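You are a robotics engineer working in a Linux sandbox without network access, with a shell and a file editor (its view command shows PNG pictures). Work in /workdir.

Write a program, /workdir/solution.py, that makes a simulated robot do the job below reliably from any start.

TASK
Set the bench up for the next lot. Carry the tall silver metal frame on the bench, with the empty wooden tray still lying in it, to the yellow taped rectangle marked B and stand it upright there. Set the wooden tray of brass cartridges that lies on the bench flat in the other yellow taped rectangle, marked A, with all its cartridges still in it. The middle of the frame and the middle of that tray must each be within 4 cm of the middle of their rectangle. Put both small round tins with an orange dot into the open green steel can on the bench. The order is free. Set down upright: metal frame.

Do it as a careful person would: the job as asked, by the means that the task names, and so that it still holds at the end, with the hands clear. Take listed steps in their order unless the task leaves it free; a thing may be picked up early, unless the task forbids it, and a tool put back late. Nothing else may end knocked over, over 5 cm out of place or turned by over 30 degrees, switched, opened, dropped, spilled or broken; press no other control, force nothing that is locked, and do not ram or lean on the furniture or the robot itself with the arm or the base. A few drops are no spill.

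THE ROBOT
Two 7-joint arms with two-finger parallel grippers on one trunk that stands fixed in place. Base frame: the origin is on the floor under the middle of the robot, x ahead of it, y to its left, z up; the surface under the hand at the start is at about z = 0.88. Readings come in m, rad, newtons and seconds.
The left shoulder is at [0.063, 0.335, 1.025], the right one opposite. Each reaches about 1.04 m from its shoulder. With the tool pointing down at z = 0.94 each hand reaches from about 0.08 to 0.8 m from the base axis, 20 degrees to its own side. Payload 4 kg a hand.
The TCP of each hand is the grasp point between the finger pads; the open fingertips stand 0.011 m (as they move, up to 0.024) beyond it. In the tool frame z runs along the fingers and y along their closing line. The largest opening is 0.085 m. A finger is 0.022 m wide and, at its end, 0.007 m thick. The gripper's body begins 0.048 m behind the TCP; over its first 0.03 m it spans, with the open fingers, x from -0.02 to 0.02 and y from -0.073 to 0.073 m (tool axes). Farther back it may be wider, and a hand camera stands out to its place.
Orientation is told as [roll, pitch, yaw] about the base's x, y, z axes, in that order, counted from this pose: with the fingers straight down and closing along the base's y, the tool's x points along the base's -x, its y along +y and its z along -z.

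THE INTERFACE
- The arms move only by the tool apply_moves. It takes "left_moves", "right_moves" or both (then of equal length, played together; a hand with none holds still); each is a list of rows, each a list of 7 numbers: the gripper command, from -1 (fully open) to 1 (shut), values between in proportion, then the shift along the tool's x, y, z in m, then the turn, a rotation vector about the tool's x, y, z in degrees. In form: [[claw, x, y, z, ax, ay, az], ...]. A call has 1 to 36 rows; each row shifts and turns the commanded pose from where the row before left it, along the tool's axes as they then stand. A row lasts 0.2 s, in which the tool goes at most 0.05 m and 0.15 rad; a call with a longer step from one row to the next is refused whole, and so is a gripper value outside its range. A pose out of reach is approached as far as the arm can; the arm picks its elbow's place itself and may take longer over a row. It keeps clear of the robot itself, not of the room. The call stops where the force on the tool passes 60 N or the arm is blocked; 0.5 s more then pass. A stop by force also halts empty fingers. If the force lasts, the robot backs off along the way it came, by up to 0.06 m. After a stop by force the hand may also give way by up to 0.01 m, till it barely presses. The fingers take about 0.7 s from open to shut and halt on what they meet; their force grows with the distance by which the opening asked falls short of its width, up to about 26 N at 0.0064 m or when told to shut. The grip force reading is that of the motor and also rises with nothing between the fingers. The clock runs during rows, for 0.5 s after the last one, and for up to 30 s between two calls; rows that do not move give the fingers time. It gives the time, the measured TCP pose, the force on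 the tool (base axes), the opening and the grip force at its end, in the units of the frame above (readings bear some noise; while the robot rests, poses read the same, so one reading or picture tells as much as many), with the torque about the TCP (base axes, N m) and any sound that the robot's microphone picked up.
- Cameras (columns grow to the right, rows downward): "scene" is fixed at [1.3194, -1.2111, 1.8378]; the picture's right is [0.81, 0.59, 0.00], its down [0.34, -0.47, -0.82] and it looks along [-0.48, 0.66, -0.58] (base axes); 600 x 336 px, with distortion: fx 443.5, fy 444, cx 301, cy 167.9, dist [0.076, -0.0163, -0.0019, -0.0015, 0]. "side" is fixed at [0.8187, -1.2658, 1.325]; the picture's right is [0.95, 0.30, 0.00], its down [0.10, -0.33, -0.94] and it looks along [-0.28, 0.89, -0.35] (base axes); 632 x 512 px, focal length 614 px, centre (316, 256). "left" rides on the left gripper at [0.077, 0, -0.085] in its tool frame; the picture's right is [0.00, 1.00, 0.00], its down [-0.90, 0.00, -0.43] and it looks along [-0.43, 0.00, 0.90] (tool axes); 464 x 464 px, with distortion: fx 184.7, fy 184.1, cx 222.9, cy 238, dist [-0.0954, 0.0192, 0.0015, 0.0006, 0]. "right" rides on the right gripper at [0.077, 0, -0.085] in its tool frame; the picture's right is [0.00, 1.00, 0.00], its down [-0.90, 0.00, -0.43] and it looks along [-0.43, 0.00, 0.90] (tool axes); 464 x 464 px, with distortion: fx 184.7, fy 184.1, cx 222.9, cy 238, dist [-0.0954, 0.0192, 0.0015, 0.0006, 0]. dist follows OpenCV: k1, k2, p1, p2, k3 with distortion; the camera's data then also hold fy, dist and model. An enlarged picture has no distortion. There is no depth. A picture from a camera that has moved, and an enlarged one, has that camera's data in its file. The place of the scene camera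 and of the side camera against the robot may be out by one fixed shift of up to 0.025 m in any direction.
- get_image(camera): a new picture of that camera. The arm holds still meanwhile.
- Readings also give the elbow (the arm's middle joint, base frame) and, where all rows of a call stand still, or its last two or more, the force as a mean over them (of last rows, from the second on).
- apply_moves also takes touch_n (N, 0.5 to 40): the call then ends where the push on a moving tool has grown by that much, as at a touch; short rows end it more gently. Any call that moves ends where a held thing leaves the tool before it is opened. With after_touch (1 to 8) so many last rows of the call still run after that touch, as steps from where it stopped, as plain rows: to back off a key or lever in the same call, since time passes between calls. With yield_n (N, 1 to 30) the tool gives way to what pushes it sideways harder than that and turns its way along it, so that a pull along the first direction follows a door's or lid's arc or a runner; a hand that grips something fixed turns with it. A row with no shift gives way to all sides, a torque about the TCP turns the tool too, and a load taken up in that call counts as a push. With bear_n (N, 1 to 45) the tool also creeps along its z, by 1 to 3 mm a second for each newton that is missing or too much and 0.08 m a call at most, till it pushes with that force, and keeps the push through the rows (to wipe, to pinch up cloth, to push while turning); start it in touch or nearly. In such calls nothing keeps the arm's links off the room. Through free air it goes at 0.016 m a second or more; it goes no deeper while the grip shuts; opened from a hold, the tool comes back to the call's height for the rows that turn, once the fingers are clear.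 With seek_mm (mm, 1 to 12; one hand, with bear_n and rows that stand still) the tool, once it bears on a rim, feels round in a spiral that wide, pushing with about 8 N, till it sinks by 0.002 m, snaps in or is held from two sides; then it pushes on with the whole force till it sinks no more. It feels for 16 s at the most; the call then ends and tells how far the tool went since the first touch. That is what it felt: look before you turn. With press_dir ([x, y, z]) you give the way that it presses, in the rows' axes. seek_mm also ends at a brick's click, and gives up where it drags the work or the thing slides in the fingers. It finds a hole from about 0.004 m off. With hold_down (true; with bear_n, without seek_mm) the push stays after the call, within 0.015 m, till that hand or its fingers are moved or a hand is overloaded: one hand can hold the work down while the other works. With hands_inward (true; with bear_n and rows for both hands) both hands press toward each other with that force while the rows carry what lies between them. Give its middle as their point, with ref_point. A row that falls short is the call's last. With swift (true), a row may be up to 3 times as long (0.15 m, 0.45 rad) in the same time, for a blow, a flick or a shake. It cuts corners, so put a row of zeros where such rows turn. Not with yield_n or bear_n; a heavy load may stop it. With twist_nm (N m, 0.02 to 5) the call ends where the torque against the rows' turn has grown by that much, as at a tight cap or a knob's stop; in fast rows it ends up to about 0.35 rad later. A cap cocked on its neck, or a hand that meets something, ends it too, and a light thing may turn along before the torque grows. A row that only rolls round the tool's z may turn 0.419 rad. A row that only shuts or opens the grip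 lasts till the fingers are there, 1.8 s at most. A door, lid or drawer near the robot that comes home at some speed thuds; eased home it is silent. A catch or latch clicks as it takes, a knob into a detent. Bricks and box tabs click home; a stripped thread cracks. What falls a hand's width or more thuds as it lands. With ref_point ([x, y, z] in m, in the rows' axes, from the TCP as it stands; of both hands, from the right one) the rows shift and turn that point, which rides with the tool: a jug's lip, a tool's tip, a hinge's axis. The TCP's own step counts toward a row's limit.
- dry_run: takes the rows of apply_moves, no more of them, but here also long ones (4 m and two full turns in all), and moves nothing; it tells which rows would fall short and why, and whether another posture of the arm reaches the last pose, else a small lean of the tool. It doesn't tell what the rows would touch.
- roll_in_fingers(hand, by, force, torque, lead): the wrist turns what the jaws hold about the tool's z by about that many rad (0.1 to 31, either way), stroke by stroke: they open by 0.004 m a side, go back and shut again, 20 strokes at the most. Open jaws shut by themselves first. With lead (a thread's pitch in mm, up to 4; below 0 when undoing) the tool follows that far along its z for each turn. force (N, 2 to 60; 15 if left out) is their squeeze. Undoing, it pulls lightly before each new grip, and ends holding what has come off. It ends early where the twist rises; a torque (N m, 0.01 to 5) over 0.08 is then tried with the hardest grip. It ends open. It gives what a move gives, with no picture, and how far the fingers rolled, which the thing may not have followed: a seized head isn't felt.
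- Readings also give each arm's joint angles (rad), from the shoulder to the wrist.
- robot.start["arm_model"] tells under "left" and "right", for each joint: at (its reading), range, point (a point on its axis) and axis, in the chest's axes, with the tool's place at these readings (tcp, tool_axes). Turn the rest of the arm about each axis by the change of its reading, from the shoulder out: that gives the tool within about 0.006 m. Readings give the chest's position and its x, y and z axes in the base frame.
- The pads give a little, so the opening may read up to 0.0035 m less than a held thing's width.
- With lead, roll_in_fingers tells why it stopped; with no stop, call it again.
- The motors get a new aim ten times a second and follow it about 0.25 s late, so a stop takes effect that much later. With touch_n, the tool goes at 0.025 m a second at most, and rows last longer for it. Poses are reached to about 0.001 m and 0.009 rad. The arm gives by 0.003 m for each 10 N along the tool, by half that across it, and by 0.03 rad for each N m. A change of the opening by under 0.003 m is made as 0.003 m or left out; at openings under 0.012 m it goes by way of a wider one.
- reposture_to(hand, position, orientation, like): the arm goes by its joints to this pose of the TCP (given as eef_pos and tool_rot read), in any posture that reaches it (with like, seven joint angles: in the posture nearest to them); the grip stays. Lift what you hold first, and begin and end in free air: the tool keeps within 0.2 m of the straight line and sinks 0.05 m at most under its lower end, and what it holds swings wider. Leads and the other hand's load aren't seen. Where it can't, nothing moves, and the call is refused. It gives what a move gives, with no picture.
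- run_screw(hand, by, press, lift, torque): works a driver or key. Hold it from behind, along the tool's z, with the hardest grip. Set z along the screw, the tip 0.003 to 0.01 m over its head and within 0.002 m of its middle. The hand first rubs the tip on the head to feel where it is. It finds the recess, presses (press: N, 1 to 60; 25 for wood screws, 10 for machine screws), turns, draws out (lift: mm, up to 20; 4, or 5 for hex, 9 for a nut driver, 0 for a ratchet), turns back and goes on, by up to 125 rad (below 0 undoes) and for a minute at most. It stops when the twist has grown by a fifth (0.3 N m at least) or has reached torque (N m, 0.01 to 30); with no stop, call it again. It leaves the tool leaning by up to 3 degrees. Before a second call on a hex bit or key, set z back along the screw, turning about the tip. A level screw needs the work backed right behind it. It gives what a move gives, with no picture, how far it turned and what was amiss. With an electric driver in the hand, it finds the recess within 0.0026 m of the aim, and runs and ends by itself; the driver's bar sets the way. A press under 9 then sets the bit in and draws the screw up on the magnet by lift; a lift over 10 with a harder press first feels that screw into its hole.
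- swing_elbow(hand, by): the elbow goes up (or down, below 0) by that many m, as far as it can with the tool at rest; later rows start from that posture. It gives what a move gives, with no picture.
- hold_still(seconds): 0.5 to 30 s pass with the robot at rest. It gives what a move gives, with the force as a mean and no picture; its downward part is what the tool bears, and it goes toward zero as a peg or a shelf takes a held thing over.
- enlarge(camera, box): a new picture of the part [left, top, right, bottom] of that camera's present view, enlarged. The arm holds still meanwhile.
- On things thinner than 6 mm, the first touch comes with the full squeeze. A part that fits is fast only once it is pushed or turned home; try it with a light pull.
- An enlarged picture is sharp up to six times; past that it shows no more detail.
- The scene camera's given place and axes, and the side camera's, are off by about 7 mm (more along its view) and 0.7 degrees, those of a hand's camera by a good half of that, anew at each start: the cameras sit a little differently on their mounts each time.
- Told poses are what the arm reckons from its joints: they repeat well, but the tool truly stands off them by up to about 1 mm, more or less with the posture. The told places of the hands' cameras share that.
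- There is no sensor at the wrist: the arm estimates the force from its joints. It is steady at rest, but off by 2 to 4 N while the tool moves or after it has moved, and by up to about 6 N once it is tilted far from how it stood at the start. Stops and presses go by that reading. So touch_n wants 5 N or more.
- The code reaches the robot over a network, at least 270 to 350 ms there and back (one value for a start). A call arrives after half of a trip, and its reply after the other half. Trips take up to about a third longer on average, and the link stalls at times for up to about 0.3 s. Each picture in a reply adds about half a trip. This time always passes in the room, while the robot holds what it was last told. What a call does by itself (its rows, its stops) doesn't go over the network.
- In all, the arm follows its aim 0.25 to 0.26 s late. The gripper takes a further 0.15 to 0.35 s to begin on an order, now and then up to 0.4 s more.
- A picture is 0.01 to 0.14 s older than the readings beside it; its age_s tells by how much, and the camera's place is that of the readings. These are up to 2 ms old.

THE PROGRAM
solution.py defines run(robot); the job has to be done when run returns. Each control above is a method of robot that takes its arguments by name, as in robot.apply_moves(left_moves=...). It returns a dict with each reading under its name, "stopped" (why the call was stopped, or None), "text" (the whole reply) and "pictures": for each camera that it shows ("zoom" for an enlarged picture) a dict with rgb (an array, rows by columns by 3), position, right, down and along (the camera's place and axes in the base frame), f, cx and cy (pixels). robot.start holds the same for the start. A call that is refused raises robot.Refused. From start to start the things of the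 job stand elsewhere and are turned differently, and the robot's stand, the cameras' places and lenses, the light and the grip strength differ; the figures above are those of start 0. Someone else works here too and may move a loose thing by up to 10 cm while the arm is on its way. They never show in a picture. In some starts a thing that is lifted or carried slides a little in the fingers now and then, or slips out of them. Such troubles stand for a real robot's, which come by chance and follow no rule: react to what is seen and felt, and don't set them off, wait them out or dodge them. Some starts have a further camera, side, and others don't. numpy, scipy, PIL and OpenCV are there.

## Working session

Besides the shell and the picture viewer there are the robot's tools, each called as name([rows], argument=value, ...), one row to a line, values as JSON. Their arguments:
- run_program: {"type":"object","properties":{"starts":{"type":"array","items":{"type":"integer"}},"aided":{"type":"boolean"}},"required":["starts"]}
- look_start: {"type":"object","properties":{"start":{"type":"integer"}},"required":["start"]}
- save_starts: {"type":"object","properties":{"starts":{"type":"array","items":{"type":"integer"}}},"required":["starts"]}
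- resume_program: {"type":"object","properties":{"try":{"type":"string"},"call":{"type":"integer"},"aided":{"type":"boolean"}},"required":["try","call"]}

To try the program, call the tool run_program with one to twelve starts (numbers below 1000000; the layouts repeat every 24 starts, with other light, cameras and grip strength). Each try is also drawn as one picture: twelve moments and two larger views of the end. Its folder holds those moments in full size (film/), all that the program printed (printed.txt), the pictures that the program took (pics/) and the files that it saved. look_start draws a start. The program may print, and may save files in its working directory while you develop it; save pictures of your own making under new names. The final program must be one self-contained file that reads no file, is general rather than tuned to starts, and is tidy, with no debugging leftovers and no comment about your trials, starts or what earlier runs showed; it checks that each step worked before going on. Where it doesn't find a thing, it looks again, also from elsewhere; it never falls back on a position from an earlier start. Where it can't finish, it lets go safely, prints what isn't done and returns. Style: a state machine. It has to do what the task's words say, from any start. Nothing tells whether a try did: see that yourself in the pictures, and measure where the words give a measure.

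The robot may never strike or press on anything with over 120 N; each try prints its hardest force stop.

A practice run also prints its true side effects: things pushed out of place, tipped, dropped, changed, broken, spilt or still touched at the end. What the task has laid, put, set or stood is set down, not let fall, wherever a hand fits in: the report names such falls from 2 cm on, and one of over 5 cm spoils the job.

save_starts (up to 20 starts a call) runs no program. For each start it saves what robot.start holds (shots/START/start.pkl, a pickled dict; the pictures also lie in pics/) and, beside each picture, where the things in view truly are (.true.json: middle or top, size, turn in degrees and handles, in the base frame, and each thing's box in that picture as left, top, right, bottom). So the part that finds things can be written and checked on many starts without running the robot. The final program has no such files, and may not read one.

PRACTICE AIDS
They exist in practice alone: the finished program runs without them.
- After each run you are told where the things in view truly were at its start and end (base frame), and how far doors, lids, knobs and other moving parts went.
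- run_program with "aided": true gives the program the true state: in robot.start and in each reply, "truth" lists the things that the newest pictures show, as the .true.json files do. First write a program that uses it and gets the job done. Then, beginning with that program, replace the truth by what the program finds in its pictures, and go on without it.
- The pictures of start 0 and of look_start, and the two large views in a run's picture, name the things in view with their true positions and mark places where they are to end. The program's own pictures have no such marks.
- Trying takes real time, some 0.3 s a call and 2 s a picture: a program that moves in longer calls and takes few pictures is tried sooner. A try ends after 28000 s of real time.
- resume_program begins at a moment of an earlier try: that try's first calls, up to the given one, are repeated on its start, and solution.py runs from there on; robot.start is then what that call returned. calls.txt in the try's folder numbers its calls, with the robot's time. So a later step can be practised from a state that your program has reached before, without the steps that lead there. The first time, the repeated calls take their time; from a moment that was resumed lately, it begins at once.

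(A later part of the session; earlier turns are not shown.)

```bash
cd /workdir; ls; wc -l src/*.py dev/*.py; cat src/10_base.py src/20_arm.py
```

```text
dev
old
pics
runs
shots
solution.py
src
start0
v
   201 src/10_base.py
   167 src/20_arm.py
   168 src/30_view.py
   166 src/40_find.py
   137 src/50_handling.py
    83 src/55_entry.py
   123 src/60_hand.py
   105 src/70_scene.py
   279 src/80_job.py
     4 dev/build.py
     9 dev/calls.py
    27 dev/col.py
    24 dev/e1.py
    33 dev/e2.py
    39 dev/e3.py
    16 dev/e4.py
     4 dev/ed.py
    63 dev/feas.py
    39 dev/kin.py
    13 dev/lg.py
     7 dev/mk.py
    14 dev/mont.py
    17 dev/ov.py
     2 dev/surv.py
    14 dev/t_can.py
    38 dev/t_dims.py
     9 dev/t_find.py
    13 dev/t_mount.py
    27 dev/t_plan.py
    11 dev/t_side.py
    17 dev/t_tau.py
    15 dev/t_tin.py
    63 dev/tail.py
    18 dev/truth.py
    21 dev/vis.py
    27 dev/x_tail.py
    58 dev/xlib.py
  2071 total
"""Set the bench up for the next lot.

A state machine surveys the bench with the hand cameras, chooses a piece of work that is still open,
does it and surveys again, until the pictures show that everything is in place.
Lengths are in metres and angles in radians; a place on the bench is (x, y, yaw).
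"""
from collections import namedtuple
from contextlib import suppress
from itertools import permutations, product

import cv2
import numpy as np
from scipy.spatial.transform import Rotation

BENCH = 0.88                # height of the bench top; the models below count their heights from it
OPEN = 0.085                # largest opening of a gripper
TIN_RADIUS, TIN_HEIGHT = 0.026, 0.014
TRAY_HALF = np.array([0.073, 0.125, 0.0135])
TRAY_WALL = 0.004
SLOT_PITCH = 0.0215
BLOCK_HEIGHT = 0.301        # middle of the block that joins the frame's side plates at the top
CAN_HALF_LENGTH, CAN_HALF_WIDTH, CAN_RIM, CAN_FLOOR = 0.145, 0.075, 0.181, 0.003
SPOT_HALF = np.array([0.143, 0.1])          # inside the tape
TAPE_WIDTH = 0.014


class Setback(Exception):
    """A step did not work out."""


class Touch(Setback):
    """A guarded move met something."""


# --------------------------------------------------------------------------------------------- poses

def pose(position=(0, 0, 0), rotation=np.eye(3)):
    """4 x 4 matrices from positions and rotation matrices; leading axes broadcast."""
    position, rotation = np.asarray(position, float), np.asarray(rotation, float)
    result = np.zeros(np.broadcast_shapes(position.shape[:-1], rotation.shape[:-2]) + (4, 4))
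    result[..., :3, :3], result[..., :3, 3], result[..., 3, 3] = rotation, position, 1
    return result


def rotation_of(vector):
    vector = np.asarray(vector, float)
    return Rotation.from_rotvec(vector.reshape(-1, 3)).as_matrix().reshape(vector.shape + (3,))


def vector_of(rotation):
    return Rotation.from_matrix(rotation.reshape(-1, 3, 3)).as_rotvec().reshape(rotation.shape[:-1])


def turn(axis, angle):
    return pose(rotation=rotation_of(np.multiply.outer(angle, np.eye(3)["xyz".index(axis)])))


def on_bench(place, lift=0.0):
    x, y, yaw = np.moveaxis(np.asarray(place, float), -1, 0)
    return pose(np.stack(np.broadcast_arrays(x, y, BENCH + lift), -1)) @ turn("z", yaw)


def tool_pose(position, along, camera_side):
    """The fingers point along `along`; the camera lies toward `camera_side`."""
    z = unit(along)
    x = unit(camera_side - z * np.dot(camera_side, z))
    return pose(position, np.stack([x, np.cross(z, x), z], 1))


def drawn_back(tool, distance):
    """Tool poses that lie these distances back along the fingers."""
    return tool @ pose(np.multiply.outer(distance, [0, 0, -1]))


def apply(matrix, points):
    return np.asarray(points, float) @ np.swapaxes(matrix[..., :3, :3], -1, -2) + matrix[..., None, :3, 3]


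def unit(vector):
    return np.asarray(vector, float) / np.linalg.norm(vector, axis=-1, keepdims=True)


def heading(azimuth, elevation=0.0):
    return np.array([np.cos(azimuth) * np.cos(elevation), np.sin(azimuth) * np.cos(elevation), np.sin(elevation)])


def wrap(angle, period=2 * np.pi):
    return (angle + period / 2) % period - period / 2


def apart(place, other):
    return float(np.hypot(place[0] - other[0], place[1] - other[1]))


def polyline(corners, steps):
    """Points along straight legs, `steps` to a leg, with both ends."""
    legs = [np.linspace(a, b, steps, endpoint=False) for a, b in zip(corners[:-1], corners[1:])]
    return np.concatenate(legs + [np.array(corners[-1:], float)])


# -------------------------------------------------------------------------------------------- models

Box = namedtuple("Box", "pose half radius", defaults=[0.0])


def span(x, y, z, within=np.eye(4)):
    """The box between these pairs of bounds."""
    bounds = np.sort(np.array([x, y, z], float))
    return Box(within @ pose(bounds.mean(1)), (bounds[:, 1] - bounds[:, 0]) / 2)


def capsule(a, b, radius):
    a, b = np.asarray(a, float), np.asarray(b, float)
    return Box(tool_pose((a + b) / 2, b - a, [0.6, 0.7, 0.01]), np.array([0, 0, np.linalg.norm(b - a) / 2]), radius)


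def placed(boxes, place):
    return [box._replace(pose=on_bench(place) @ box.pose) for box in boxes]


def distances(points, boxes):
    """Signed distance of each point from each box, along a new last axis."""
    inverse = np.linalg.inv([box.pose for box in boxes]).astype(np.float32)
    half = np.array([box.half for box in boxes], np.float32)
    flat = points.reshape(-1, 3).astype(np.float32)
    x, y, z = (np.abs(flat @ inverse[:, k, :3].T + inverse[:, k, 3]) - half[:, k] for k in range(3))
    outside = np.sqrt(np.maximum(x, 0) ** 2 + np.maximum(y, 0) ** 2 + np.maximum(z, 0) ** 2)
    inside = np.minimum(np.maximum(np.maximum(x, y), z), 0)
    radii = np.array([box.radius for box in boxes], np.float32)
    return (outside + inside - radii).reshape(points.shape[:-1] + (len(boxes),))


SIDES = (-1, 1)
TIN = [Box(pose([0, 0, 0.007]), np.array([0.015, 0.015, 0.0]), 0.009)]
TRAY = [Box(pose([0, 0, TRAY_HALF[2]]), TRAY_HALF)]
FRAME_BLOCK = span((-0.046, 0.046), (-0.032, 0.032), (0.273, 0.329))
FRAME_ENDS = [span((0.06 * s, 0.078 * s), (-0.038, 0.038), (0.273, 0.329)) for s in SIDES]
FRAME_TRAY = Box(pose([0, 0, 0.0175]), TRAY_HALF)
FRAME = [FRAME_BLOCK, FRAME_TRAY, *FRAME_ENDS,
         *(span((0.078 * s, 0.082 * s), (-0.04, 0.04), (0.274, 0.33)) for s in SIDES),
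         *(span((0.04 * s, 0.082 * s), (-0.066, 0.066), (0, 0.274)) for s in SIDES)]
FRAME_HULL = [span((-0.082, 0.082), (-0.066, 0.066), (0, 0.33)), FRAME_TRAY]

# The can's x points to its hinge. In the lid's axes, x runs to its free end and z toward the can.
LID_AXES = pose([0.151, 0, CAN_RIM]) @ turn("y", np.radians(-77))
CAN_BODY = span((-0.147, 0.147), (-0.077, 0.077), (0, CAN_RIM))
CAN_LID = span((0, 0.305), (-0.081, 0.081), (-0.008, 0.018), LID_AXES)
CAN_LID_FITTINGS = [span((0.295, 0.322), (-0.028, 0.028), (-0.005, 0.085), LID_AXES),
                    span((0.08, 0.22), (-0.012, 0.012), (-0.032, 0), LID_AXES)]
CAN = [CAN_BODY, CAN_LID, *CAN_LID_FITTINGS]
CAN_WALLS = [*(span((-0.2, 0.2), (CAN_HALF_WIDTH * s, 0.15 * s), (-0.1, CAN_RIM)) for s in SIDES),
             *(span((CAN_HALF_LENGTH * s, 0.2 * s), (-0.15, 0.15), (-0.1, CAN_RIM)) for s in SIDES)]

# The bench and the fittings round the work area, counted from the middle of the left-hand rectangle.
BENCH_AREA = span((-0.45, 0.33), (-0.83, 0.9), (-1, 1))
FITTINGS = [span((-0.16, 0.2), (0.33, 0.59), (0, 0.065)),           # foot of the scale
            span((-0.085, 0.2), (0.33, 0.59), (0, 0.092)),          # its platform
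            span((0.19, 0.33), (0.35, 0.6), (0, 0.4)),              # its display
            span((-0.08, 0.33), (0.68, 0.95), (0, 0.3)),            # bottle and bin
            span((0.21, 0.29), (0.01, 0.09), (0, 0.15)),            # gauge
            span((0.19, 0.34), (-0.27, -0.1), (0, 0.025)),          # mat with samples
            span((0.22, 0.5), (-0.9, -0.36), (0, 0.55)),            # control panel
            span((0.4, 0.6), (-1.5, 1.5), (0, 1.5)),                # back wall
            span((-1.0, 0.6), (-1.3, -1.05), (-0.5, 1.5))]          # fence
BENCH_SLAB = span((0.28, 1.3), (-1.0, 1.1), (BENCH - 0.3, BENCH))
TRUNK = [capsule((0, 0, 0.7), (0, 0, 2.0), 0.035),
         Box(pose([0.03, 0, 0.65]), np.array([0.13, 0.45, 0.1])),
         *(capsule((0.063, 0.335 * s, 0.7), (0.063, 0.335 * s, 1.0), 0.05) for s in SIDES)]


def fingertip_reach(width):
    """How far the fingertips stand beyond the TCP."""
    return 0.0235 - 0.0125 * (width / OPEN) ** 2.2


def hand_spheres(width):
    """Spheres (x, y, z, radius) in tool axes that fill the gripper, its camera and the wrist."""
    tip, half = fingertip_reach(width), width / 2
    spheres = [(0.06, 0, -0.15, 0.02), (0.085, 0, -0.103, 0.021), (0.055, 0, -0.118, 0.012),
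               (-0.04, 0, -0.096, 0.02), (-0.04, 0, -0.112, 0.02)]
    spheres += [(0, 0, z, 0.039) for z in np.arange(-0.11, -0.27, -0.025)]
    for side in SIDES:
        spheres += [(0, side * (half + 0.012), tip - 0.042, 0.015),
                    (0.06, side * 0.03, -0.15, 0.019), (0, side * 0.022, -0.078, 0.024)]
        for edge in SIDES:
            spheres += [(edge * 0.005, side * (half + 0.005), tip - 0.006, 0.007),
                        (edge * 0.005, side * (half + 0.006), tip - 0.02, 0.008)]
            link = np.linspace((half + 0.02, tip - 0.052), (0.057, -0.066 - 0.34 * width), 3)
            spheres += [(edge * 0.007, side * y, z, 0.013) for y, z in link]
    return np.array(spheres)


def tin_spheres(tin_in_tool):
    rim = [0.02 * heading(angle) for angle in np.arange(8) * np.pi / 4]
    return np.column_stack([apply(tin_in_tool, rim), np.full(8, 0.007)])


def outline_points(boxes):
    """Corners, edge middles and face middles of boxes."""
    grid = np.array(list(product((-1, 0, 1), repeat=3)))
    return np.concatenate([apply(box.pose, grid * box.half) for box in boxes])


# ---------------------------------------------------------------------------------------- kinematics

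class Arm:
    """Kinematics of one arm. Postures are rows of seven joint angles, handled in batches."""

    LIMIT_MARGIN = 0.08

    def __init__(self, start, name):
        model = start["arm_model"][name]
        chest = pose(start["chest position"], np.transpose(start["chest axes"]))
        self.rest = np.array(model["at"])
        self.low, self.high = np.transpose(model["range"]) + [[self.LIMIT_MARGIN], [-self.LIMIT_MARGIN]]
        self.points = apply(chest, [*model["point"], model["tcp"]])
        self.axes = unit(model["axis"] @ chest[:3, :3].T)
        self.tool_axes = rotation_of(vector_of(chest[:3, :3] @ np.transpose(model["tool_axes"])))
        self.cross = np.array([np.cross(np.eye(3), axis) for axis in self.axes])

    def chain(self, postures):
        """Joint points (the TCP last), joint axes and tool poses."""
        angles = (np.reshape(postures, (-1, 7)) - self.rest)[..., None, None]
        turns = np.eye(3) + np.sin(angles) * self.cross + (1 - np.cos(angles)) * (self.cross @ self.cross)
        points, axes, total = [np.tile(self.points[0], (len(angles), 1))], [], np.eye(3)
        for joint in range(7):
            total = total @ turns[:, joint]
            axes.append(total @ self.axes[joint])
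            points.append(points[-1] + total @ (self.points[joint + 1] - self.points[joint]))
        return np.stack(points, 1), np.stack(axes, 1), pose(points[-1], total @ self.tool_axes)

    def tool(self, postures):
        return self.chain(postures)[2].reshape(np.shape(postures)[:-1] + (4, 4))

    def jacobian(self, postures):
        points, axes, tools = self.chain(postures)
        columns = np.concatenate([np.cross(axes, points[:, 7:] - points[:, :7]), 0.3 * axes], 2)
        return np.swapaxes(columns, 1, 2), tools

    def step(self, postures, targets, damping=1e-6):
        """The least joint motion toward the target poses, and how far off the tool was before it."""
        jacobian, tools = self.jacobian(postures)
        swing = vector_of(targets[..., :3, :3] @ np.swapaxes(tools[:, :3, :3], 1, 2))
        error = np.concatenate([targets[..., :3, 3] - tools[:, :3, 3], 0.3 * swing], 1)
        transposed = np.swapaxes(jacobian, 1, 2)
        change = (transposed @ np.linalg.solve(jacobian @ transposed + damping * np.eye(6), error[..., None]))[..., 0]
        change *= np.minimum(1, 0.6 / (np.abs(change).max(1, keepdims=True) + 1e-9))
        return postures + change, np.linalg.norm(error, axis=1)

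    def solve(self, targets, tries, near):
        """Postures for the target poses, `tries` for each, and which of them reach their pose."""
        spread = np.array([1.0, 0.9, 1.9, 0.8, 2.9, 1.8, 2.9])
        postures = [0, 0.5, 0, 1.3, 0, 0, 0] + spread * np.random.default_rng(0).uniform(-1, 1, (len(targets), tries, 7))
        postures[:, 0] = near
        postures, targets = postures.reshape(-1, 7), np.repeat(targets, tries, 0)
        for damping in [1e-3] * 14 + [1e-5] * 6:
            postures, error = self.step(postures, targets, damping)
            postures[:, ::2] = wrap(postures[:, ::2])
            postures[:, 1::2] = np.clip(postures[:, 1::2], self.low[1::2], self.high[1::2])
        return postures, (error < 1e-3) & (np.abs(postures[:, 0]) < 2.0) & (self.slack(postures) >= 0) & self.elbow_up(postures)

    def track(self, postures, paths):
        """The postures that the arm takes along tool paths, and which paths it can follow to their end."""
        course, follows = [], np.ones(len(postures), bool)
        for targets in np.swapaxes(paths, 0, 1):
            before = postures
            for _ in range(3):
                postures, error = self.step(postures, targets)
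            follows &= (error < 2e-3) & (self.slack(postures) >= 0) & (np.abs(postures - before).max(1) < 0.5)
            course.append(postures)
        return np.stack(course, 1), follows

    def slack(self, postures):
        """How far the joints are from their nearest limit."""
        return np.minimum(postures - self.low, self.high - postures).min(-1)

    def elbow_up(self, postures):
        """The robot changes its posture only as long as the elbow does not sink under the tool."""
        points = self.chain(postures)[0]
        return points[:, 3, 2] > points[:, 7, 2] - 0.03

    def wrist_lever(self, postures, loads):
        """The longest lever that a weight at the points `loads` has on a joint of the wrist."""
        points, axes, _ = self.chain(postures)
        levers = np.cross(axes[:, 4:], np.reshape(loads, (-1, 1, 3)) - points[:, 4:7])[..., 2]
        return np.abs(levers).max(1).reshape(np.shape(postures)[:-1])

    def spheres(self, postures, hand):
        """Middles and radii of spheres that fill the arm, followed by those of `hand`."""
        points, axes, tools = self.chain(postures)
        shoulder, elbow, wrist = points[:, 1], points[:, 3], points[:, 5]
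        links = [(shoulder + t * (elbow - shoulder), 0.052) for t in np.linspace(0.4, 1, 5)]
        links += [(elbow + t * (wrist - elbow), max(0.038, 0.05 - 0.02 * t)) for t in np.linspace(0.1, 0.9, 9)]
        links += [(elbow + side * 0.028 * axes[:, 3], 0.056) for side in SIDES]
        links += [(wrist + side * 0.02 * axes[:, 5], 0.042) for side in SIDES]
        middles = np.concatenate([np.stack([middle for middle, _ in links], 1), apply(tools, hand[:, :3])], 1)
        return middles, np.concatenate([[radius for _, radius in links], hand[:, 3]])

    def clearance(self, postures, hand, obstacles):
        middles, radii = self.spheres(postures, hand)
        return (distances(middles, obstacles).min(2) - radii).min(1).reshape(np.shape(postures)[:-1])

    def as_obstacles(self, posture):
        points, _, (tool,) = self.chain(posture)
        shoulder, elbow, wrist = points[0, 1::2][:3]
        return [capsule(shoulder, elbow, 0.085), capsule(elbow, wrist, 0.08),
                capsule(wrist, apply(tool, [[0.01, 0, -0.05]])[0], 0.11)]

    def route(self, start, goal, hand, obstacles, allowed=None):
        """Postures to pass through, joined by straight joint moves that keep clear of the obstacles."""
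        ends = np.array([start, goal])
        room_at_ends = self.clearance(ends, hand, obstacles) - 0.002

        def free(a, b):
            leg = np.linspace(a, b, 2 + int(np.abs(b - a).max() / 0.025))
            wanted = (room_at_ends + 0.04 * np.linalg.norm(leg[:, None] - ends, axis=2)).min(1)
            if self.elbow_up(ends).all() and not self.elbow_up(leg).all():
                return False
            if allowed and not allowed(self.tool(leg)[:, :3, 3]).all():
                return False
            return (self.clearance(leg, hand, obstacles) >= np.minimum(wanted, 0.035)).all()

        def branch(tree, target, reach):
            way = min(tree, key=lambda known: np.linalg.norm(known[-1] - target))
            offset = target - way[-1]
            tip = way[-1] + offset * min(1, reach / (np.linalg.norm(offset) + 1e-9))
            return way + [tip] if free(way[-1], tip) else None

        def straightened(way):
            way, kept, at = polyline(way, 3), [way[0]], 0
            while at < len(way) - 1:
                at = next((k for k in range(len(way) - 1, at + 1, -1) if free(way[at], way[k])), at + 1)
                kept.append(way[at])
            return kept

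        if free(start, goal):
            return [start, goal]
        random, trees = np.random.default_rng(0), ([[start]], [[goal]])
        for attempt in range(3000):
            side = attempt % 2
            sample = start + random.random() * (goal - start) + random.normal(0, 0.7, 7)
            grown = branch(trees[side], np.clip(sample, self.low, self.high), random.uniform(0.2, 1.0))
            if grown:
                trees[side].append(grown)
                met = branch(trees[1 - side], grown[-1], np.inf)
                if met:
                    way = met + grown[-2::-1] if side else grown + met[-2::-1]
                    return straightened(straightened(way)[::-1])[::-1]
        return None


def minimise(residuals, guesses, steps):
    """Levenberg-Marquardt on a batch of guesses; returns them with their costs, the best first."""
    guesses = np.array(guesses, float)
    count, size = guesses.shape
    damping = np.full(count, 10.0)
    for _ in range(steps):
        probes = guesses[:, None] + np.vstack([np.zeros(size), 2e-4 * np.eye(size)])
        values = residuals(probes.reshape(-1, size)).reshape(count, size + 1, -1)
        slopes = (values[:, 1:] - values[:, :1]) / 2e-4
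        normal = slopes @ np.swapaxes(slopes, 1, 2) + damping[:, None, None] * np.eye(size)
        trials = guesses - np.linalg.solve(normal, slopes @ values[:, 0, :, None])[..., 0]
        costs, trial_costs = (values[:, 0] ** 2).sum(1), (residuals(trials) ** 2).sum(1)
        better = trial_costs < costs
        guesses[better], costs[better] = trials[better], trial_costs[better]
        damping = np.clip(damping * np.where(better, 0.4, 4), 1e-3, 1e7)
    order = np.argsort(costs)
    return guesses[order], costs[order]
```

```bash
cd /workdir; cat src/50_handling.py src/55_entry.py
```

```text
# ------------------------------------------------------------------------------------------ planning

# A way to move a thing: take it by `grip` (the tool's pose in the thing's axes) and lead it via a place to a goal.
Option = namedtuple("Option", "grip via goal cost")
Plan = namedtuple("Plan", "cost hand style start option posture")

# How a thing is handled: the jaws come `opening` wide from `standoff` away, and then read `width` on it.
Style = namedtuple("Style", "thing shape model opening standoff width lift")
TIN_PICK = Style("tin", TIN_SHAPE, TIN, 0.072, 0.11, 0.051, 0.0)
FRAME_TURN = Style("frame", FRAME_SHAPE, FRAME, OPEN, 0.1, 0.064, 0.024)
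FRAME_CARRY = Style("frame", FRAME_SHAPE, FRAME, OPEN, 0.11, 0.057, 0.024)
TRAY_SLIDE = Style("tray", TRAY_SHAPE, TRAY, 0.026, 0.1, 0.004, 0.0)

LONGEST_LEVER = 0.162       # with the frame on a longer one, a joint of the wrist gives way


def course(start, option, steps=10):
    """The places that a thing passes through, turning the shorter way on each leg."""
    corners = np.array([start, option.via, option.goal], float)
    corners[:, 2] = np.unwrap(corners[:, 2])
    return polyline(corners, steps)


def plan_handling(hand, style, start, options, obstacles):
    """The options that this hand can carry out, as plans, the best first."""
    if not options:
        return []
    arm, fingers = hand.arm, hand_spheres(style.opening)
    things = np.array([[*on_bench([start] * 4), *on_bench(course(start, option), style.lift), *on_bench([option.goal] * 4)]
                       for option in options])
    backoff = np.concatenate([np.linspace(1, 0, 4), np.zeros(things.shape[1] - 8), np.linspace(0, 1, 4)])
    paths = drawn_back(things @ np.array([option.grip for option in options])[:, None], style.standoff * backoff)
    costs = np.array([option.cost for option in options], float)
    if style is not TIN_PICK:
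        outline = outline_points(FRAME_HULL if style.thing == "frame" else style.model)
        room = np.array([distances(apply(way, outline), obstacles).min((1, 2)) for way in things[:, 4:-4]])
        fits = (room >= np.minimum(room[:, :1] - 0.002, 0.012)).all(1)
        costs += np.where(fits, 0.02 / np.maximum(room[:, 2:].min(1), 0.008), np.inf)

    # Options that begin at the same tool pose share the postures for it.
    _, firsts, beginnings = np.unique(paths[:, 0].reshape(-1, 16), axis=0, return_index=True, return_inverse=True)
    tries = min(150, 1500 // len(firsts))
    postures, reached = arm.solve(paths[firsts, 0], tries, hand.posture)
    distinct = np.unique(np.round(postures / 0.1), axis=0, return_index=True)[1]
    distinct = distinct[reached[distinct]]
    if style.lift and len(distinct):
        ways, _ = arm.track(postures[distinct], paths[firsts[distinct // tries], :4])
        distinct = distinct[arm.wrist_lever(ways[:, -1], things[0, 0, :3, 3]) < LONGEST_LEVER]
    chosen, postures_chosen = np.nonzero((beginnings.reshape(-1, 1) == distinct // tries) & np.isfinite(costs)[:, None])
    if not len(chosen):
        return []
    kept = np.random.default_rng(0).permutation(len(chosen))[:2500]
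    chosen = chosen[kept]
    ways, follows = arm.track(postures[distinct[postures_chosen[kept]]], paths[chosen])
    costs = costs[chosen] + 0.15 / (np.abs(arm.slack(ways).min(1)) + 0.1) + 0.08 * np.abs(ways[:, 0] - hand.posture).sum(1)
    if style.lift:
        lever = arm.wrist_lever(ways[:, 4:-4], things[chosen, 4:-4, :3, 3]).max(1)
        follows &= lever < LONGEST_LEVER
        costs += 40 * np.maximum(lever - 0.12, 0)
    follows &= arm.elbow_up(ways[:, -1])

    plans, body = [], fingers[fingers[:, 2] < -0.04]
    for k in (k for k in np.argsort(costs) if follows[k]):
        room = arm.clearance(ways[k], fingers, obstacles).min()
        middles, radii = arm.spheres(ways[k], body)
        own_room = (distances(apply(np.linalg.inv(things[chosen[k]]), middles), style.model).min(2) - radii).min()
        if min(room, own_room + 0.002, arm.clearance(ways[k], body, [BENCH_SLAB]).min()) > 0.004:
            plans.append(Plan(costs[k] + 0.03 / min(room, 0.05), hand, style, start, options[chosen[k]], ways[k, 0]))
            if len(plans) == 120:
                break
    return by_cost([plans])


def by_cost(lists_of_plans):
    return sorted((plan for plans in lists_of_plans for plan in plans), key=lambda plan: plan.cost)


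def tin_options(tin):
    """Jaws round the tin, their tips just over the bench: upright, or leaning where there is no room."""
    options = []
    for spin, lean in product(np.radians(np.arange(0, 360, 15)), np.radians([0, 18])):
        tips = tool_pose([0, 0, 0.003 + 0.011 * np.sin(lean)], heading(spin, lean - np.pi / 2), heading(spin))
        options.append(Option(drawn_back(tips, fingertip_reach(2 * TIN_RADIUS)), tin, tin, 5 * lean))
    return options


def frame_carry_options(start, spot, side):
    """A level hand over and under the block, which reaches far.

    The wrist bears the frame only while the hand points across the bench, in line with the forearm,
    so the hand enters the frame at an angle and leaves it a little askew in the rectangle.
    """
    options = []
    for face, camera, angle in product(SIDES, SIDES, np.radians([-22, -14, 0, 14, 22])):
        along = face * np.pi / 2 + angle
        if not 0.45 < -side * wrap(start[2] + along) < 1.95:
            continue
        middle = [-face * 0.013 * np.sign(angle) * (angle / 0.384) ** 2, 0, BLOCK_HEIGHT]
        grip = drawn_back(tool_pose(middle, heading(along), heading(along + camera * np.pi / 2)), 0.004)
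        for skew, aside in product(np.radians([14, 20, 26, 32, 40]), (0, 0.014)):
            goal = spot + [0, -aside, -side * skew - face * np.pi / 2]
            swing = wrap(goal[2] - start[2])
            vias = [goal - [back, across, share * swing]
                    for (back, across), share in product(((0.16, 0.04), (0.08, 0.08), (0.24, 0.14)), (0.15, 0.6))]
            effort = 3 * skew + 40 * aside + 3 * angle ** 2
            options += [Option(grip, via, goal, effort + 2 * (apart(start, via) + apart(via, goal)))
                        for via in vias + [goal - [*(goal - start)[:2] / 2, swing / 2]]]
    return options


def frame_turn_options(start, spot):
    """A hand from above, to stand the frame where and how a level hand can take it."""
    options = []
    stands = [start[:2], *product((spot[0] - 0.3, spot[0] - 0.22), spot[1] - np.array([0.05, 0.15, 0.25]))]
    for stand, yaw, camera, lean in product(stands, np.radians([-50, -30, 40]), SIDES, (0.15, 0.42)):
        pads = tool_pose([0, 0, BLOCK_HEIGHT + 0.002], [camera * np.sin(lean), 0, -np.cos(lean)], np.array([camera, 0, 0]))
        goal = np.array([*stand, start[2] + wrap(yaw - start[2], np.pi)])
        effort = 3 * apart(start, goal) + 0.3 * abs(goal[2] - start[2]) + (yaw > 0)
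        options.append(Option(drawn_back(pads, 0.004), (start + goal) / 2, goal, effort))
    return options


def tray_options(start, spot):
    """A pinch on the middle of the wall at the tray's -x, where the gap between two bullets admits a finger."""
    options = []
    for side, camera, lean, skew, detour in product(SIDES, SIDES, np.radians([-30, -15, 0, 15, 30]), (0, 0.2),
                                                    ((0, 0), (0.06, -0.12), (-0.1, 0))):
        tips = tool_pose([TRAY_WALL / 2 - TRAY_HALF[0], 0, 0.0085 + 0.011 * abs(np.sin(lean))],
                         [0, np.sin(lean), -np.cos(lean)], np.array([0, camera, 0]))
        goal = spot + [0, 0, skew + side * np.pi / 2]
        swing = wrap(goal[2] - start[2])
        via = [*((start[:2] + goal[:2]) / 2 + detour), start[2] + swing / 2]
        effort = 2 * abs(lean) + 0.7 * abs(swing) + 6 * skew + 3 * np.hypot(*detour)
        options.append(Option(drawn_back(tips, fingertip_reach(0)), np.array(via), goal, effort))
    return options


class CanEntry:
    """The way of a hand down into the can, with the most room to the walls and the lid."""

    HEIGHTS = BENCH + np.array([0.235, 0.155, 0.085])       # of the tin at the corners of the way
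    RELEASE_WIDTH = 0.061

    def __init__(self, arm, can, tin_in_tool, obstacles, tins_inside):
        self.arm, self.can, self.tin_in_tool = arm, can, tin_in_tool
        self.hand = np.vstack([hand_spheres(self.RELEASE_WIDTH), tin_spheres(tin_in_tool)])
        self.walls = placed(CAN_WALLS, can)
        self.around = placed([CAN_LID, *CAN_LID_FITTINGS], can) + obstacles
        self.floor = placed([span((-0.3, 0.3), (-0.3, 0.3), (-0.2, CAN_FLOOR))], can)
        self.floor += [Box(on_bench(tin), np.array([0.012, 0.012, 0]), 0.018) for tin in tins_inside]

    def tin_at(self, postures):
        return (self.arm.tool(postures) @ self.tin_in_tool)[..., :3, 3]

    def gaps(self, postures):
        """The distances of every sphere from the walls, from what stands around and from the floor."""
        middles, radii = self.arm.spheres(postures, self.hand)
        return [(distances(middles, boxes).min(2) - radii).reshape(postures.shape[:-1] + (-1,))
                for boxes in (self.walls, self.around, self.floor)]

    def strain(self, postures):
        """Residuals that grow as anything comes close or a joint nears its limit."""
        walls, around, floor = self.gaps(postures)
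        nearness = -np.concatenate([walls / 0.005, around / 0.008, (floor - 0.001) / 0.0015], -1)
        beyond = np.maximum(self.arm.low - postures, postures - self.arm.high) + 0.1
        terms = [np.exp(np.minimum(nearness, 0)) + np.maximum(nearness, 0), 10 * np.maximum(beyond, 0)]
        return np.concatenate(terms, -1).reshape(len(postures), -1)

    def drop(self, postures):
        """How far the tin's middle sinks when it is let go."""
        return self.tin_at(postures)[..., 2] - (BENCH + CAN_FLOOR + TIN_HEIGHT / 2)

    def end_residuals(self, postures):
        inside = apply(np.linalg.inv(on_bench(self.can)), self.tin_at(postures))
        drop = self.drop(postures)
        return np.column_stack([self.strain(postures), 20 * drop, 80 * np.maximum(drop - 0.014, 0),
                                500 * np.maximum(drop - 0.034, 0),
                                200 * np.maximum(np.abs(inside[:, :2]) - [0.12, 0.05], 0)])

    def way_residuals(self, ways):
        corners = ways.reshape(len(ways), 4, 7)
        legs = np.diff(corners, axis=1)
        between = corners[:, :-1, None] + np.array([0, 1 / 3, 2 / 3])[:, None] * legs[:, :, None]
        idle = np.linalg.svd(self.arm.jacobian(corners[:, :-1] + legs / 2)[0])[2][:, 6].reshape(legs.shape)
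        swivel = idle * (idle * legs).sum(2, keepdims=True)         # rows of tool moves cannot swing the elbow
        return np.column_stack([self.end_residuals(corners[:, -1]), 0.6 * self.strain(between),
                                100 * (self.tin_at(corners[:, :-1])[..., 2] - self.HEIGHTS),
                                0.8 * legs.reshape(len(ways), -1), 30 * swivel.reshape(len(ways), -1)])

    def search(self, near):
        """The four corner postures of the best way, from above the rim to the floor."""
        end = on_bench(self.can)[:3, 3] + [-0.03, 0, 0.04]
        targets = [tool_pose(end, [0.4, lean, -1], heading(spin))
                   for lean in (-0.3, 0.3) for spin in np.radians([-135, -45, 45, 135])]
        guesses, _ = self.arm.solve(np.array(targets), 5, near)
        guesses[:, :3] = [(-0.4 * side, 1.2, -1.5 * side) for side in np.resize((1, 1, 0, -1, -1), len(guesses))]
        for _ in range(15):
            guesses = self.arm.step(guesses, np.repeat(targets, 5, 0), 1e-3)[0]
        guesses[:, ::2] = wrap(guesses[:, ::2])
        ends, costs = minimise(self.end_residuals, guesses, 50)
        ends = ends[np.argsort(costs + 0.02 * np.abs(ends - near).sum(1))[:6]]
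        corners = [ends]
        for height in self.HEIGHTS[::-1]:
            tools = self.arm.tool(corners[0])
            rise = (height - self.tin_at(corners[0])[:, 2]) / np.maximum(-tools[:, 2, 2], 0.5)
            targets, postures = drawn_back(tools, rise), corners[0]
            for _ in range(5):
                postures = self.arm.step(postures, targets, 1e-3)[0]
            corners.insert(0, postures)
        return self.refine(np.stack(corners, 1))

    def refine(self, ways):
        return minimise(self.way_residuals, np.reshape(ways, (-1, 28)), 45)[0][0].reshape(4, 7)

    def room(self, way):
        """The least room on a way, to the walls and to what stands around."""
        walls, around, _ = self.gaps(polyline(way, 8))
        return float(walls.min()), float(around.min())
```

```bash
cd /workdir; cat src/60_hand.py src/70_scene.py
```

```text
# ----------------------------------------------------------------------------------------- the robot

class Hand:
    """One arm with its gripper and its camera. A move that is stopped or refused raises a Setback."""

    FINGERS_DOWN = np.diag([-1.0, 1.0, -1.0])

    def __init__(self, robot, readings, name):
        self.robot, self.readings, self.name = robot, readings, name
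        self.side = 1 if name == "left" else -1
        self.arm = Arm(robot.start, name)
        self.aim, self.claw = self.tool, -1.0               # what the robot was last told
        self.mount_error, self.white = np.eye(4), None
        self.view = None                                    # the last picture from the present pose

    def reading(self, name):
        return np.array(self.readings[self.name + "_" + name])

    @property
    def tool(self):
        return pose(self.reading("eef_pos"), Rotation.from_euler("xyz", self.reading("tool_rot")).as_matrix() @ self.FINGERS_DOWN)

    @property
    def posture(self):
        return self.reading("joint angles")

    @property
    def width(self):
        return float(self.reading("gripper_width"))

    def holds(self, style):
        return self.claw == 1 and abs(self.width - style.width) < (0.003 if style is TRAY_SLIDE else 0.006)

    def command(self, control, **arguments):
        self.view = None
        try:
            reply = control(**arguments)
        except self.robot.Refused as refusal:
            raise Setback(f"the robot refused a move ({refusal})") from None
        self.readings.update(reply)
        trouble = reply["stopped"] or next((key for key in reply if "out of reach" in key), None)
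        if trouble:
            self.aim = self.tool
            raise (Touch if "as much as was asked" in trouble else Setback)(trouble)

    def follow(self, targets, step=0.025, **guard):
        """Lead the tool through poses, by at most `step` in each row."""
        rows = []
        for target in np.reshape(targets, (-1, 4, 4)):
            axes = self.aim[:3, :3]
            shift, swing = target[:3, 3] - self.aim[:3, 3], vector_of(axes.T @ target[:3, :3])
            count = int(max(np.linalg.norm(shift), np.linalg.norm(swing) / 4) / step) + 1
            rows += [[self.claw, *(shift @ axes @ rotation_of(swing * k / count) / count), *np.degrees(swing / count)]
                     for k in range(count)]
            self.aim = target
        for first in range(0, len(rows), 36):
            self.command(self.robot.apply_moves, **{self.name + "_moves": np.array(rows[first:first + 36]).tolist()}, **guard)

    def open_to(self, width):
        claw = float(np.clip(1 - 2 * width / OPEN, -1, 1))
        if claw != self.claw:
            self.claw = claw
            self.command(self.robot.apply_moves, **{self.name + "_moves": [[claw, 0, 0, 0, 0, 0, 0]]})

    def shut(self):
        self.open_to(0)

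    def travel(self, posture, obstacles, load=np.empty((0, 4)), allowed=None):
        """Go to a posture by a free way."""
        spheres = np.vstack([hand_spheres(self.width), load])
        way = self.arm.route(self.posture, posture, spheres, [*obstacles, BENCH_SLAB], allowed)
        if way is None:
            raise Setback("there is no free way for the arm")
        for start, end in zip(way[:-1], way[1:]):
            for stop in np.linspace(start, end, 1 + int(np.ceil((np.abs(end - start).max() - 0.01) / 0.8)))[1:]:
                self.reposture(stop)

    def reposture(self, posture):
        self.aim = self.arm.tool(posture)
        angles = Rotation.from_matrix(self.aim[:3, :3] @ self.FINGERS_DOWN).as_euler("xyz")
        try:
            self.command(self.robot.reposture_to, hand=self.name, position=self.aim[:3, 3].tolist(),
                         orientation=angles.tolist(), like=posture.tolist())
        except Setback:
            self.aim = self.tool
            raise

    def set_elbow(self, posture):
        """Swing the elbow to the height that it has in this posture, where it stands out to the side."""
        rise = self.arm.chain(posture)[0][0, 3, 2] - self.arm.chain(self.posture)[0][0, 3, 2]
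        if abs(rise) > 0.004:
            self.command(self.robot.swing_elbow, hand=self.name, by=float(rise))

    def picture(self):
        return self.robot.get_image(camera=self.name)["pictures"][self.name]

    def look(self):
        if self.view is None:
            self.view = View(self.picture(), self.mount_error, self.width, self.white, self.claw == 1)
            self.white = self.view.white
        return self.view

    def enlarge(self, point, radius):
        """An enlarged view of what lies within `radius` of a point."""
        view = self.look()
        size = np.array(view.rgb.shape[1::-1])
        half = np.clip(1.15 * radius * view.pixels_per_metre(point), size.min() / 14, size.min() / 2)
        middle = np.clip(view.project(np.asarray(point)), half, size - half)
        box = np.round([*(middle - half), *(middle + half)]).astype(int).tolist()
        picture = self.robot.enlarge(camera=self.name, box=box)["pictures"]["zoom"]
        return View(picture, self.mount_error, self.width, self.white, self.claw == 1)

    def viewpoint(self, target, sights, obstacles):
        """The handiest posture that shows the target along one of the sights (azimuth, elevation, distance)."""
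        tools = [tool_pose(target - distance * heading(*angles), heading(*angles), heading(angles[0], angles[1] + 1))
                 @ pose(-CAMERA_MOUNT[:3, 3]) for *angles, distance in sights]
        postures, reached = self.arm.solve(np.array(tools), 10, self.posture)
        room = self.arm.clearance(postures, hand_spheres(OPEN), [*obstacles, BENCH_SLAB])
        costs = np.abs(postures - self.posture).sum(1) + 0.5 * (np.arange(len(postures)) // 10)
        usable = reached & (room > 0.04)
        return postures[usable][np.argmin(costs[usable])] if usable.any() else None


# ----------------------------------------------------------------------------------------- the bench

class Scene:
    """What the pictures have shown of the bench. What has not been found is None."""

    TINS = 2
    TOLERANCE = 0.022           # of a thing's middle from that of its rectangle

    def __init__(self):
        self.rectangles, self.spots = None, None            # as found, the left one first; by their letters
        self.tray = self.frame = self.can = None
        self.tins, self.tins_in_can = [], []
        self.can_views = []                                 # close views of the can where it stands now

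    def obstacles(self, without=None):
        """Boxes round everything that is known to stand on the bench, but for the thing at the place `without`."""
        things = [(FITTINGS, self.rectangles and self.rectangles[0] * [1, 1, 0]), (TRAY, self.tray), (FRAME, self.frame),
                  (CAN, self.can), *((TIN, tin) for tin in self.tins)]
        return TRUNK + [box for model, place in things if place is not None and place is not without for box in placed(model, place)]

    def screens(self):
        """Boxes round what hides other things from a camera."""
        things = [(FRAME_HULL, self.frame), ([CAN_BODY, CAN_LID], self.can), (TRAY, self.tray)]
        return [box for model, place in things if place is not None for box in placed(model, place)]

    def missing(self):
        found = {"rectangles": self.spots, "tray": self.tray, "frame": self.frame, "can": self.can}
        names = [name for name, place in found.items() if place is None]
        return names + ["tins"] * (len(self.tins) + len(self.tins_in_can) < self.TINS)

    def in_place(self, thing, letter):
        return thing is not None and bool(self.spots) and apart(thing, self.spots[letter]) < self.TOLERANCE

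    def not_done(self):
        checks = {"the frame is not seen standing in B": self.in_place(self.frame, "B"),
                  "the tray of cartridges is not seen lying in A": self.in_place(self.tray, "A"),
                  f"{len(self.tins_in_can)} of the two tins are in the can": len(self.tins_in_can) >= self.TINS}
        return [text for text, holds in checks.items() if not holds]

    def begin_survey(self):
        self.tray = self.frame = self.can = None
        self.tins = []

    def update(self, views, hands):
        """Search the views for what is still missing; the hands' cameras enlarge the details."""
        self.views, self.hands = views, hands
        if self.frame is None or self.tray is None:
            self.locate_frame_and_tray()
        if self.can is None:
            self.locate_can()
        if self.spots is None:
            self.locate_spots()
        if "tins" in self.missing():
            self.locate_tins()

    def close_ups(self, place, radius, height=0.03):
        """Enlarged views of a place, from those cameras that show most of it, the nearer one first."""
        middle = on_bench(place, height)[:3, 3]
        hiding = [box for box in self.screens() if distances(middle - [0, 0, 0.01], [box]) > 0]
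        for hand in sorted(self.hands, key=lambda hand: apart(hand.tool[:, 3], place)):
            if hand.look().shows(middle + 0.5 * radius * RING, hiding).mean() > 0.4:
                yield hand.enlarge(middle, radius)

    def locate_frame_and_tray(self):
        self.tray = None
        tray = find_tray(self.views)
        frame = find_frame(self.views, tray.place)
        self.frame = frame.place if frame.quality > 0.24 else None
        hiding = self.screens()
        for view in self.close_ups(tray.place, 0.16):
            place, quality = fit(TRAY_SHAPE, [view], tray.place, 0.024, 0.14, hiding)
            bias = bullet_bias([view], place)
            if quality > 0.3 and abs(bias) > 0.02:
                self.tray = place + [0, 0, np.pi * (bias < 0)]
                return

    def locate_can(self):
        can = find_can(self.views, self.screens())
        self.can = can.place if can.quality > 0.35 else None

    def locate_spots(self):
        self.rectangles = find_spots(self.views)
        for spot, other in permutations(self.rectangles or [], 2):
            for view in self.close_ups(spot, 0.19, 0):
                letter = read_letter(view, spot)
                if letter:
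                    self.spots = {letter: spot, "A" if letter == "B" else "B": other}
                    return

    def locate_tins(self):
        hiding = self.screens()
        dots = find_dots(self.views, (0.68, 0.05), (0.4, 0.8), hiding)
        if self.rectangles:
            area = placed([BENCH_AREA], self.rectangles[0] * [1, 1, 0])
            dots = [dot for dot in dots if distances(on_bench(dot.place)[:3, 3], area) < 0]
        dots.sort(key=lambda dot: -fit(TIN_SHAPE, self.views, dot.place, 0.008, 0, hiding).quality - dot.quality)
        for dot in dots[:5]:
            if "tins" in self.missing() and all(apart(dot.place, tin) > 0.04 for tin in self.tins):
                for view in self.close_ups(dot.place, 0.07, TIN_HEIGHT):
                    found = find_tins([view], dot.place, (0.02, 0.02), hiding)
                    if found:
                        self.tins.append(found[0].place)
                        break
```

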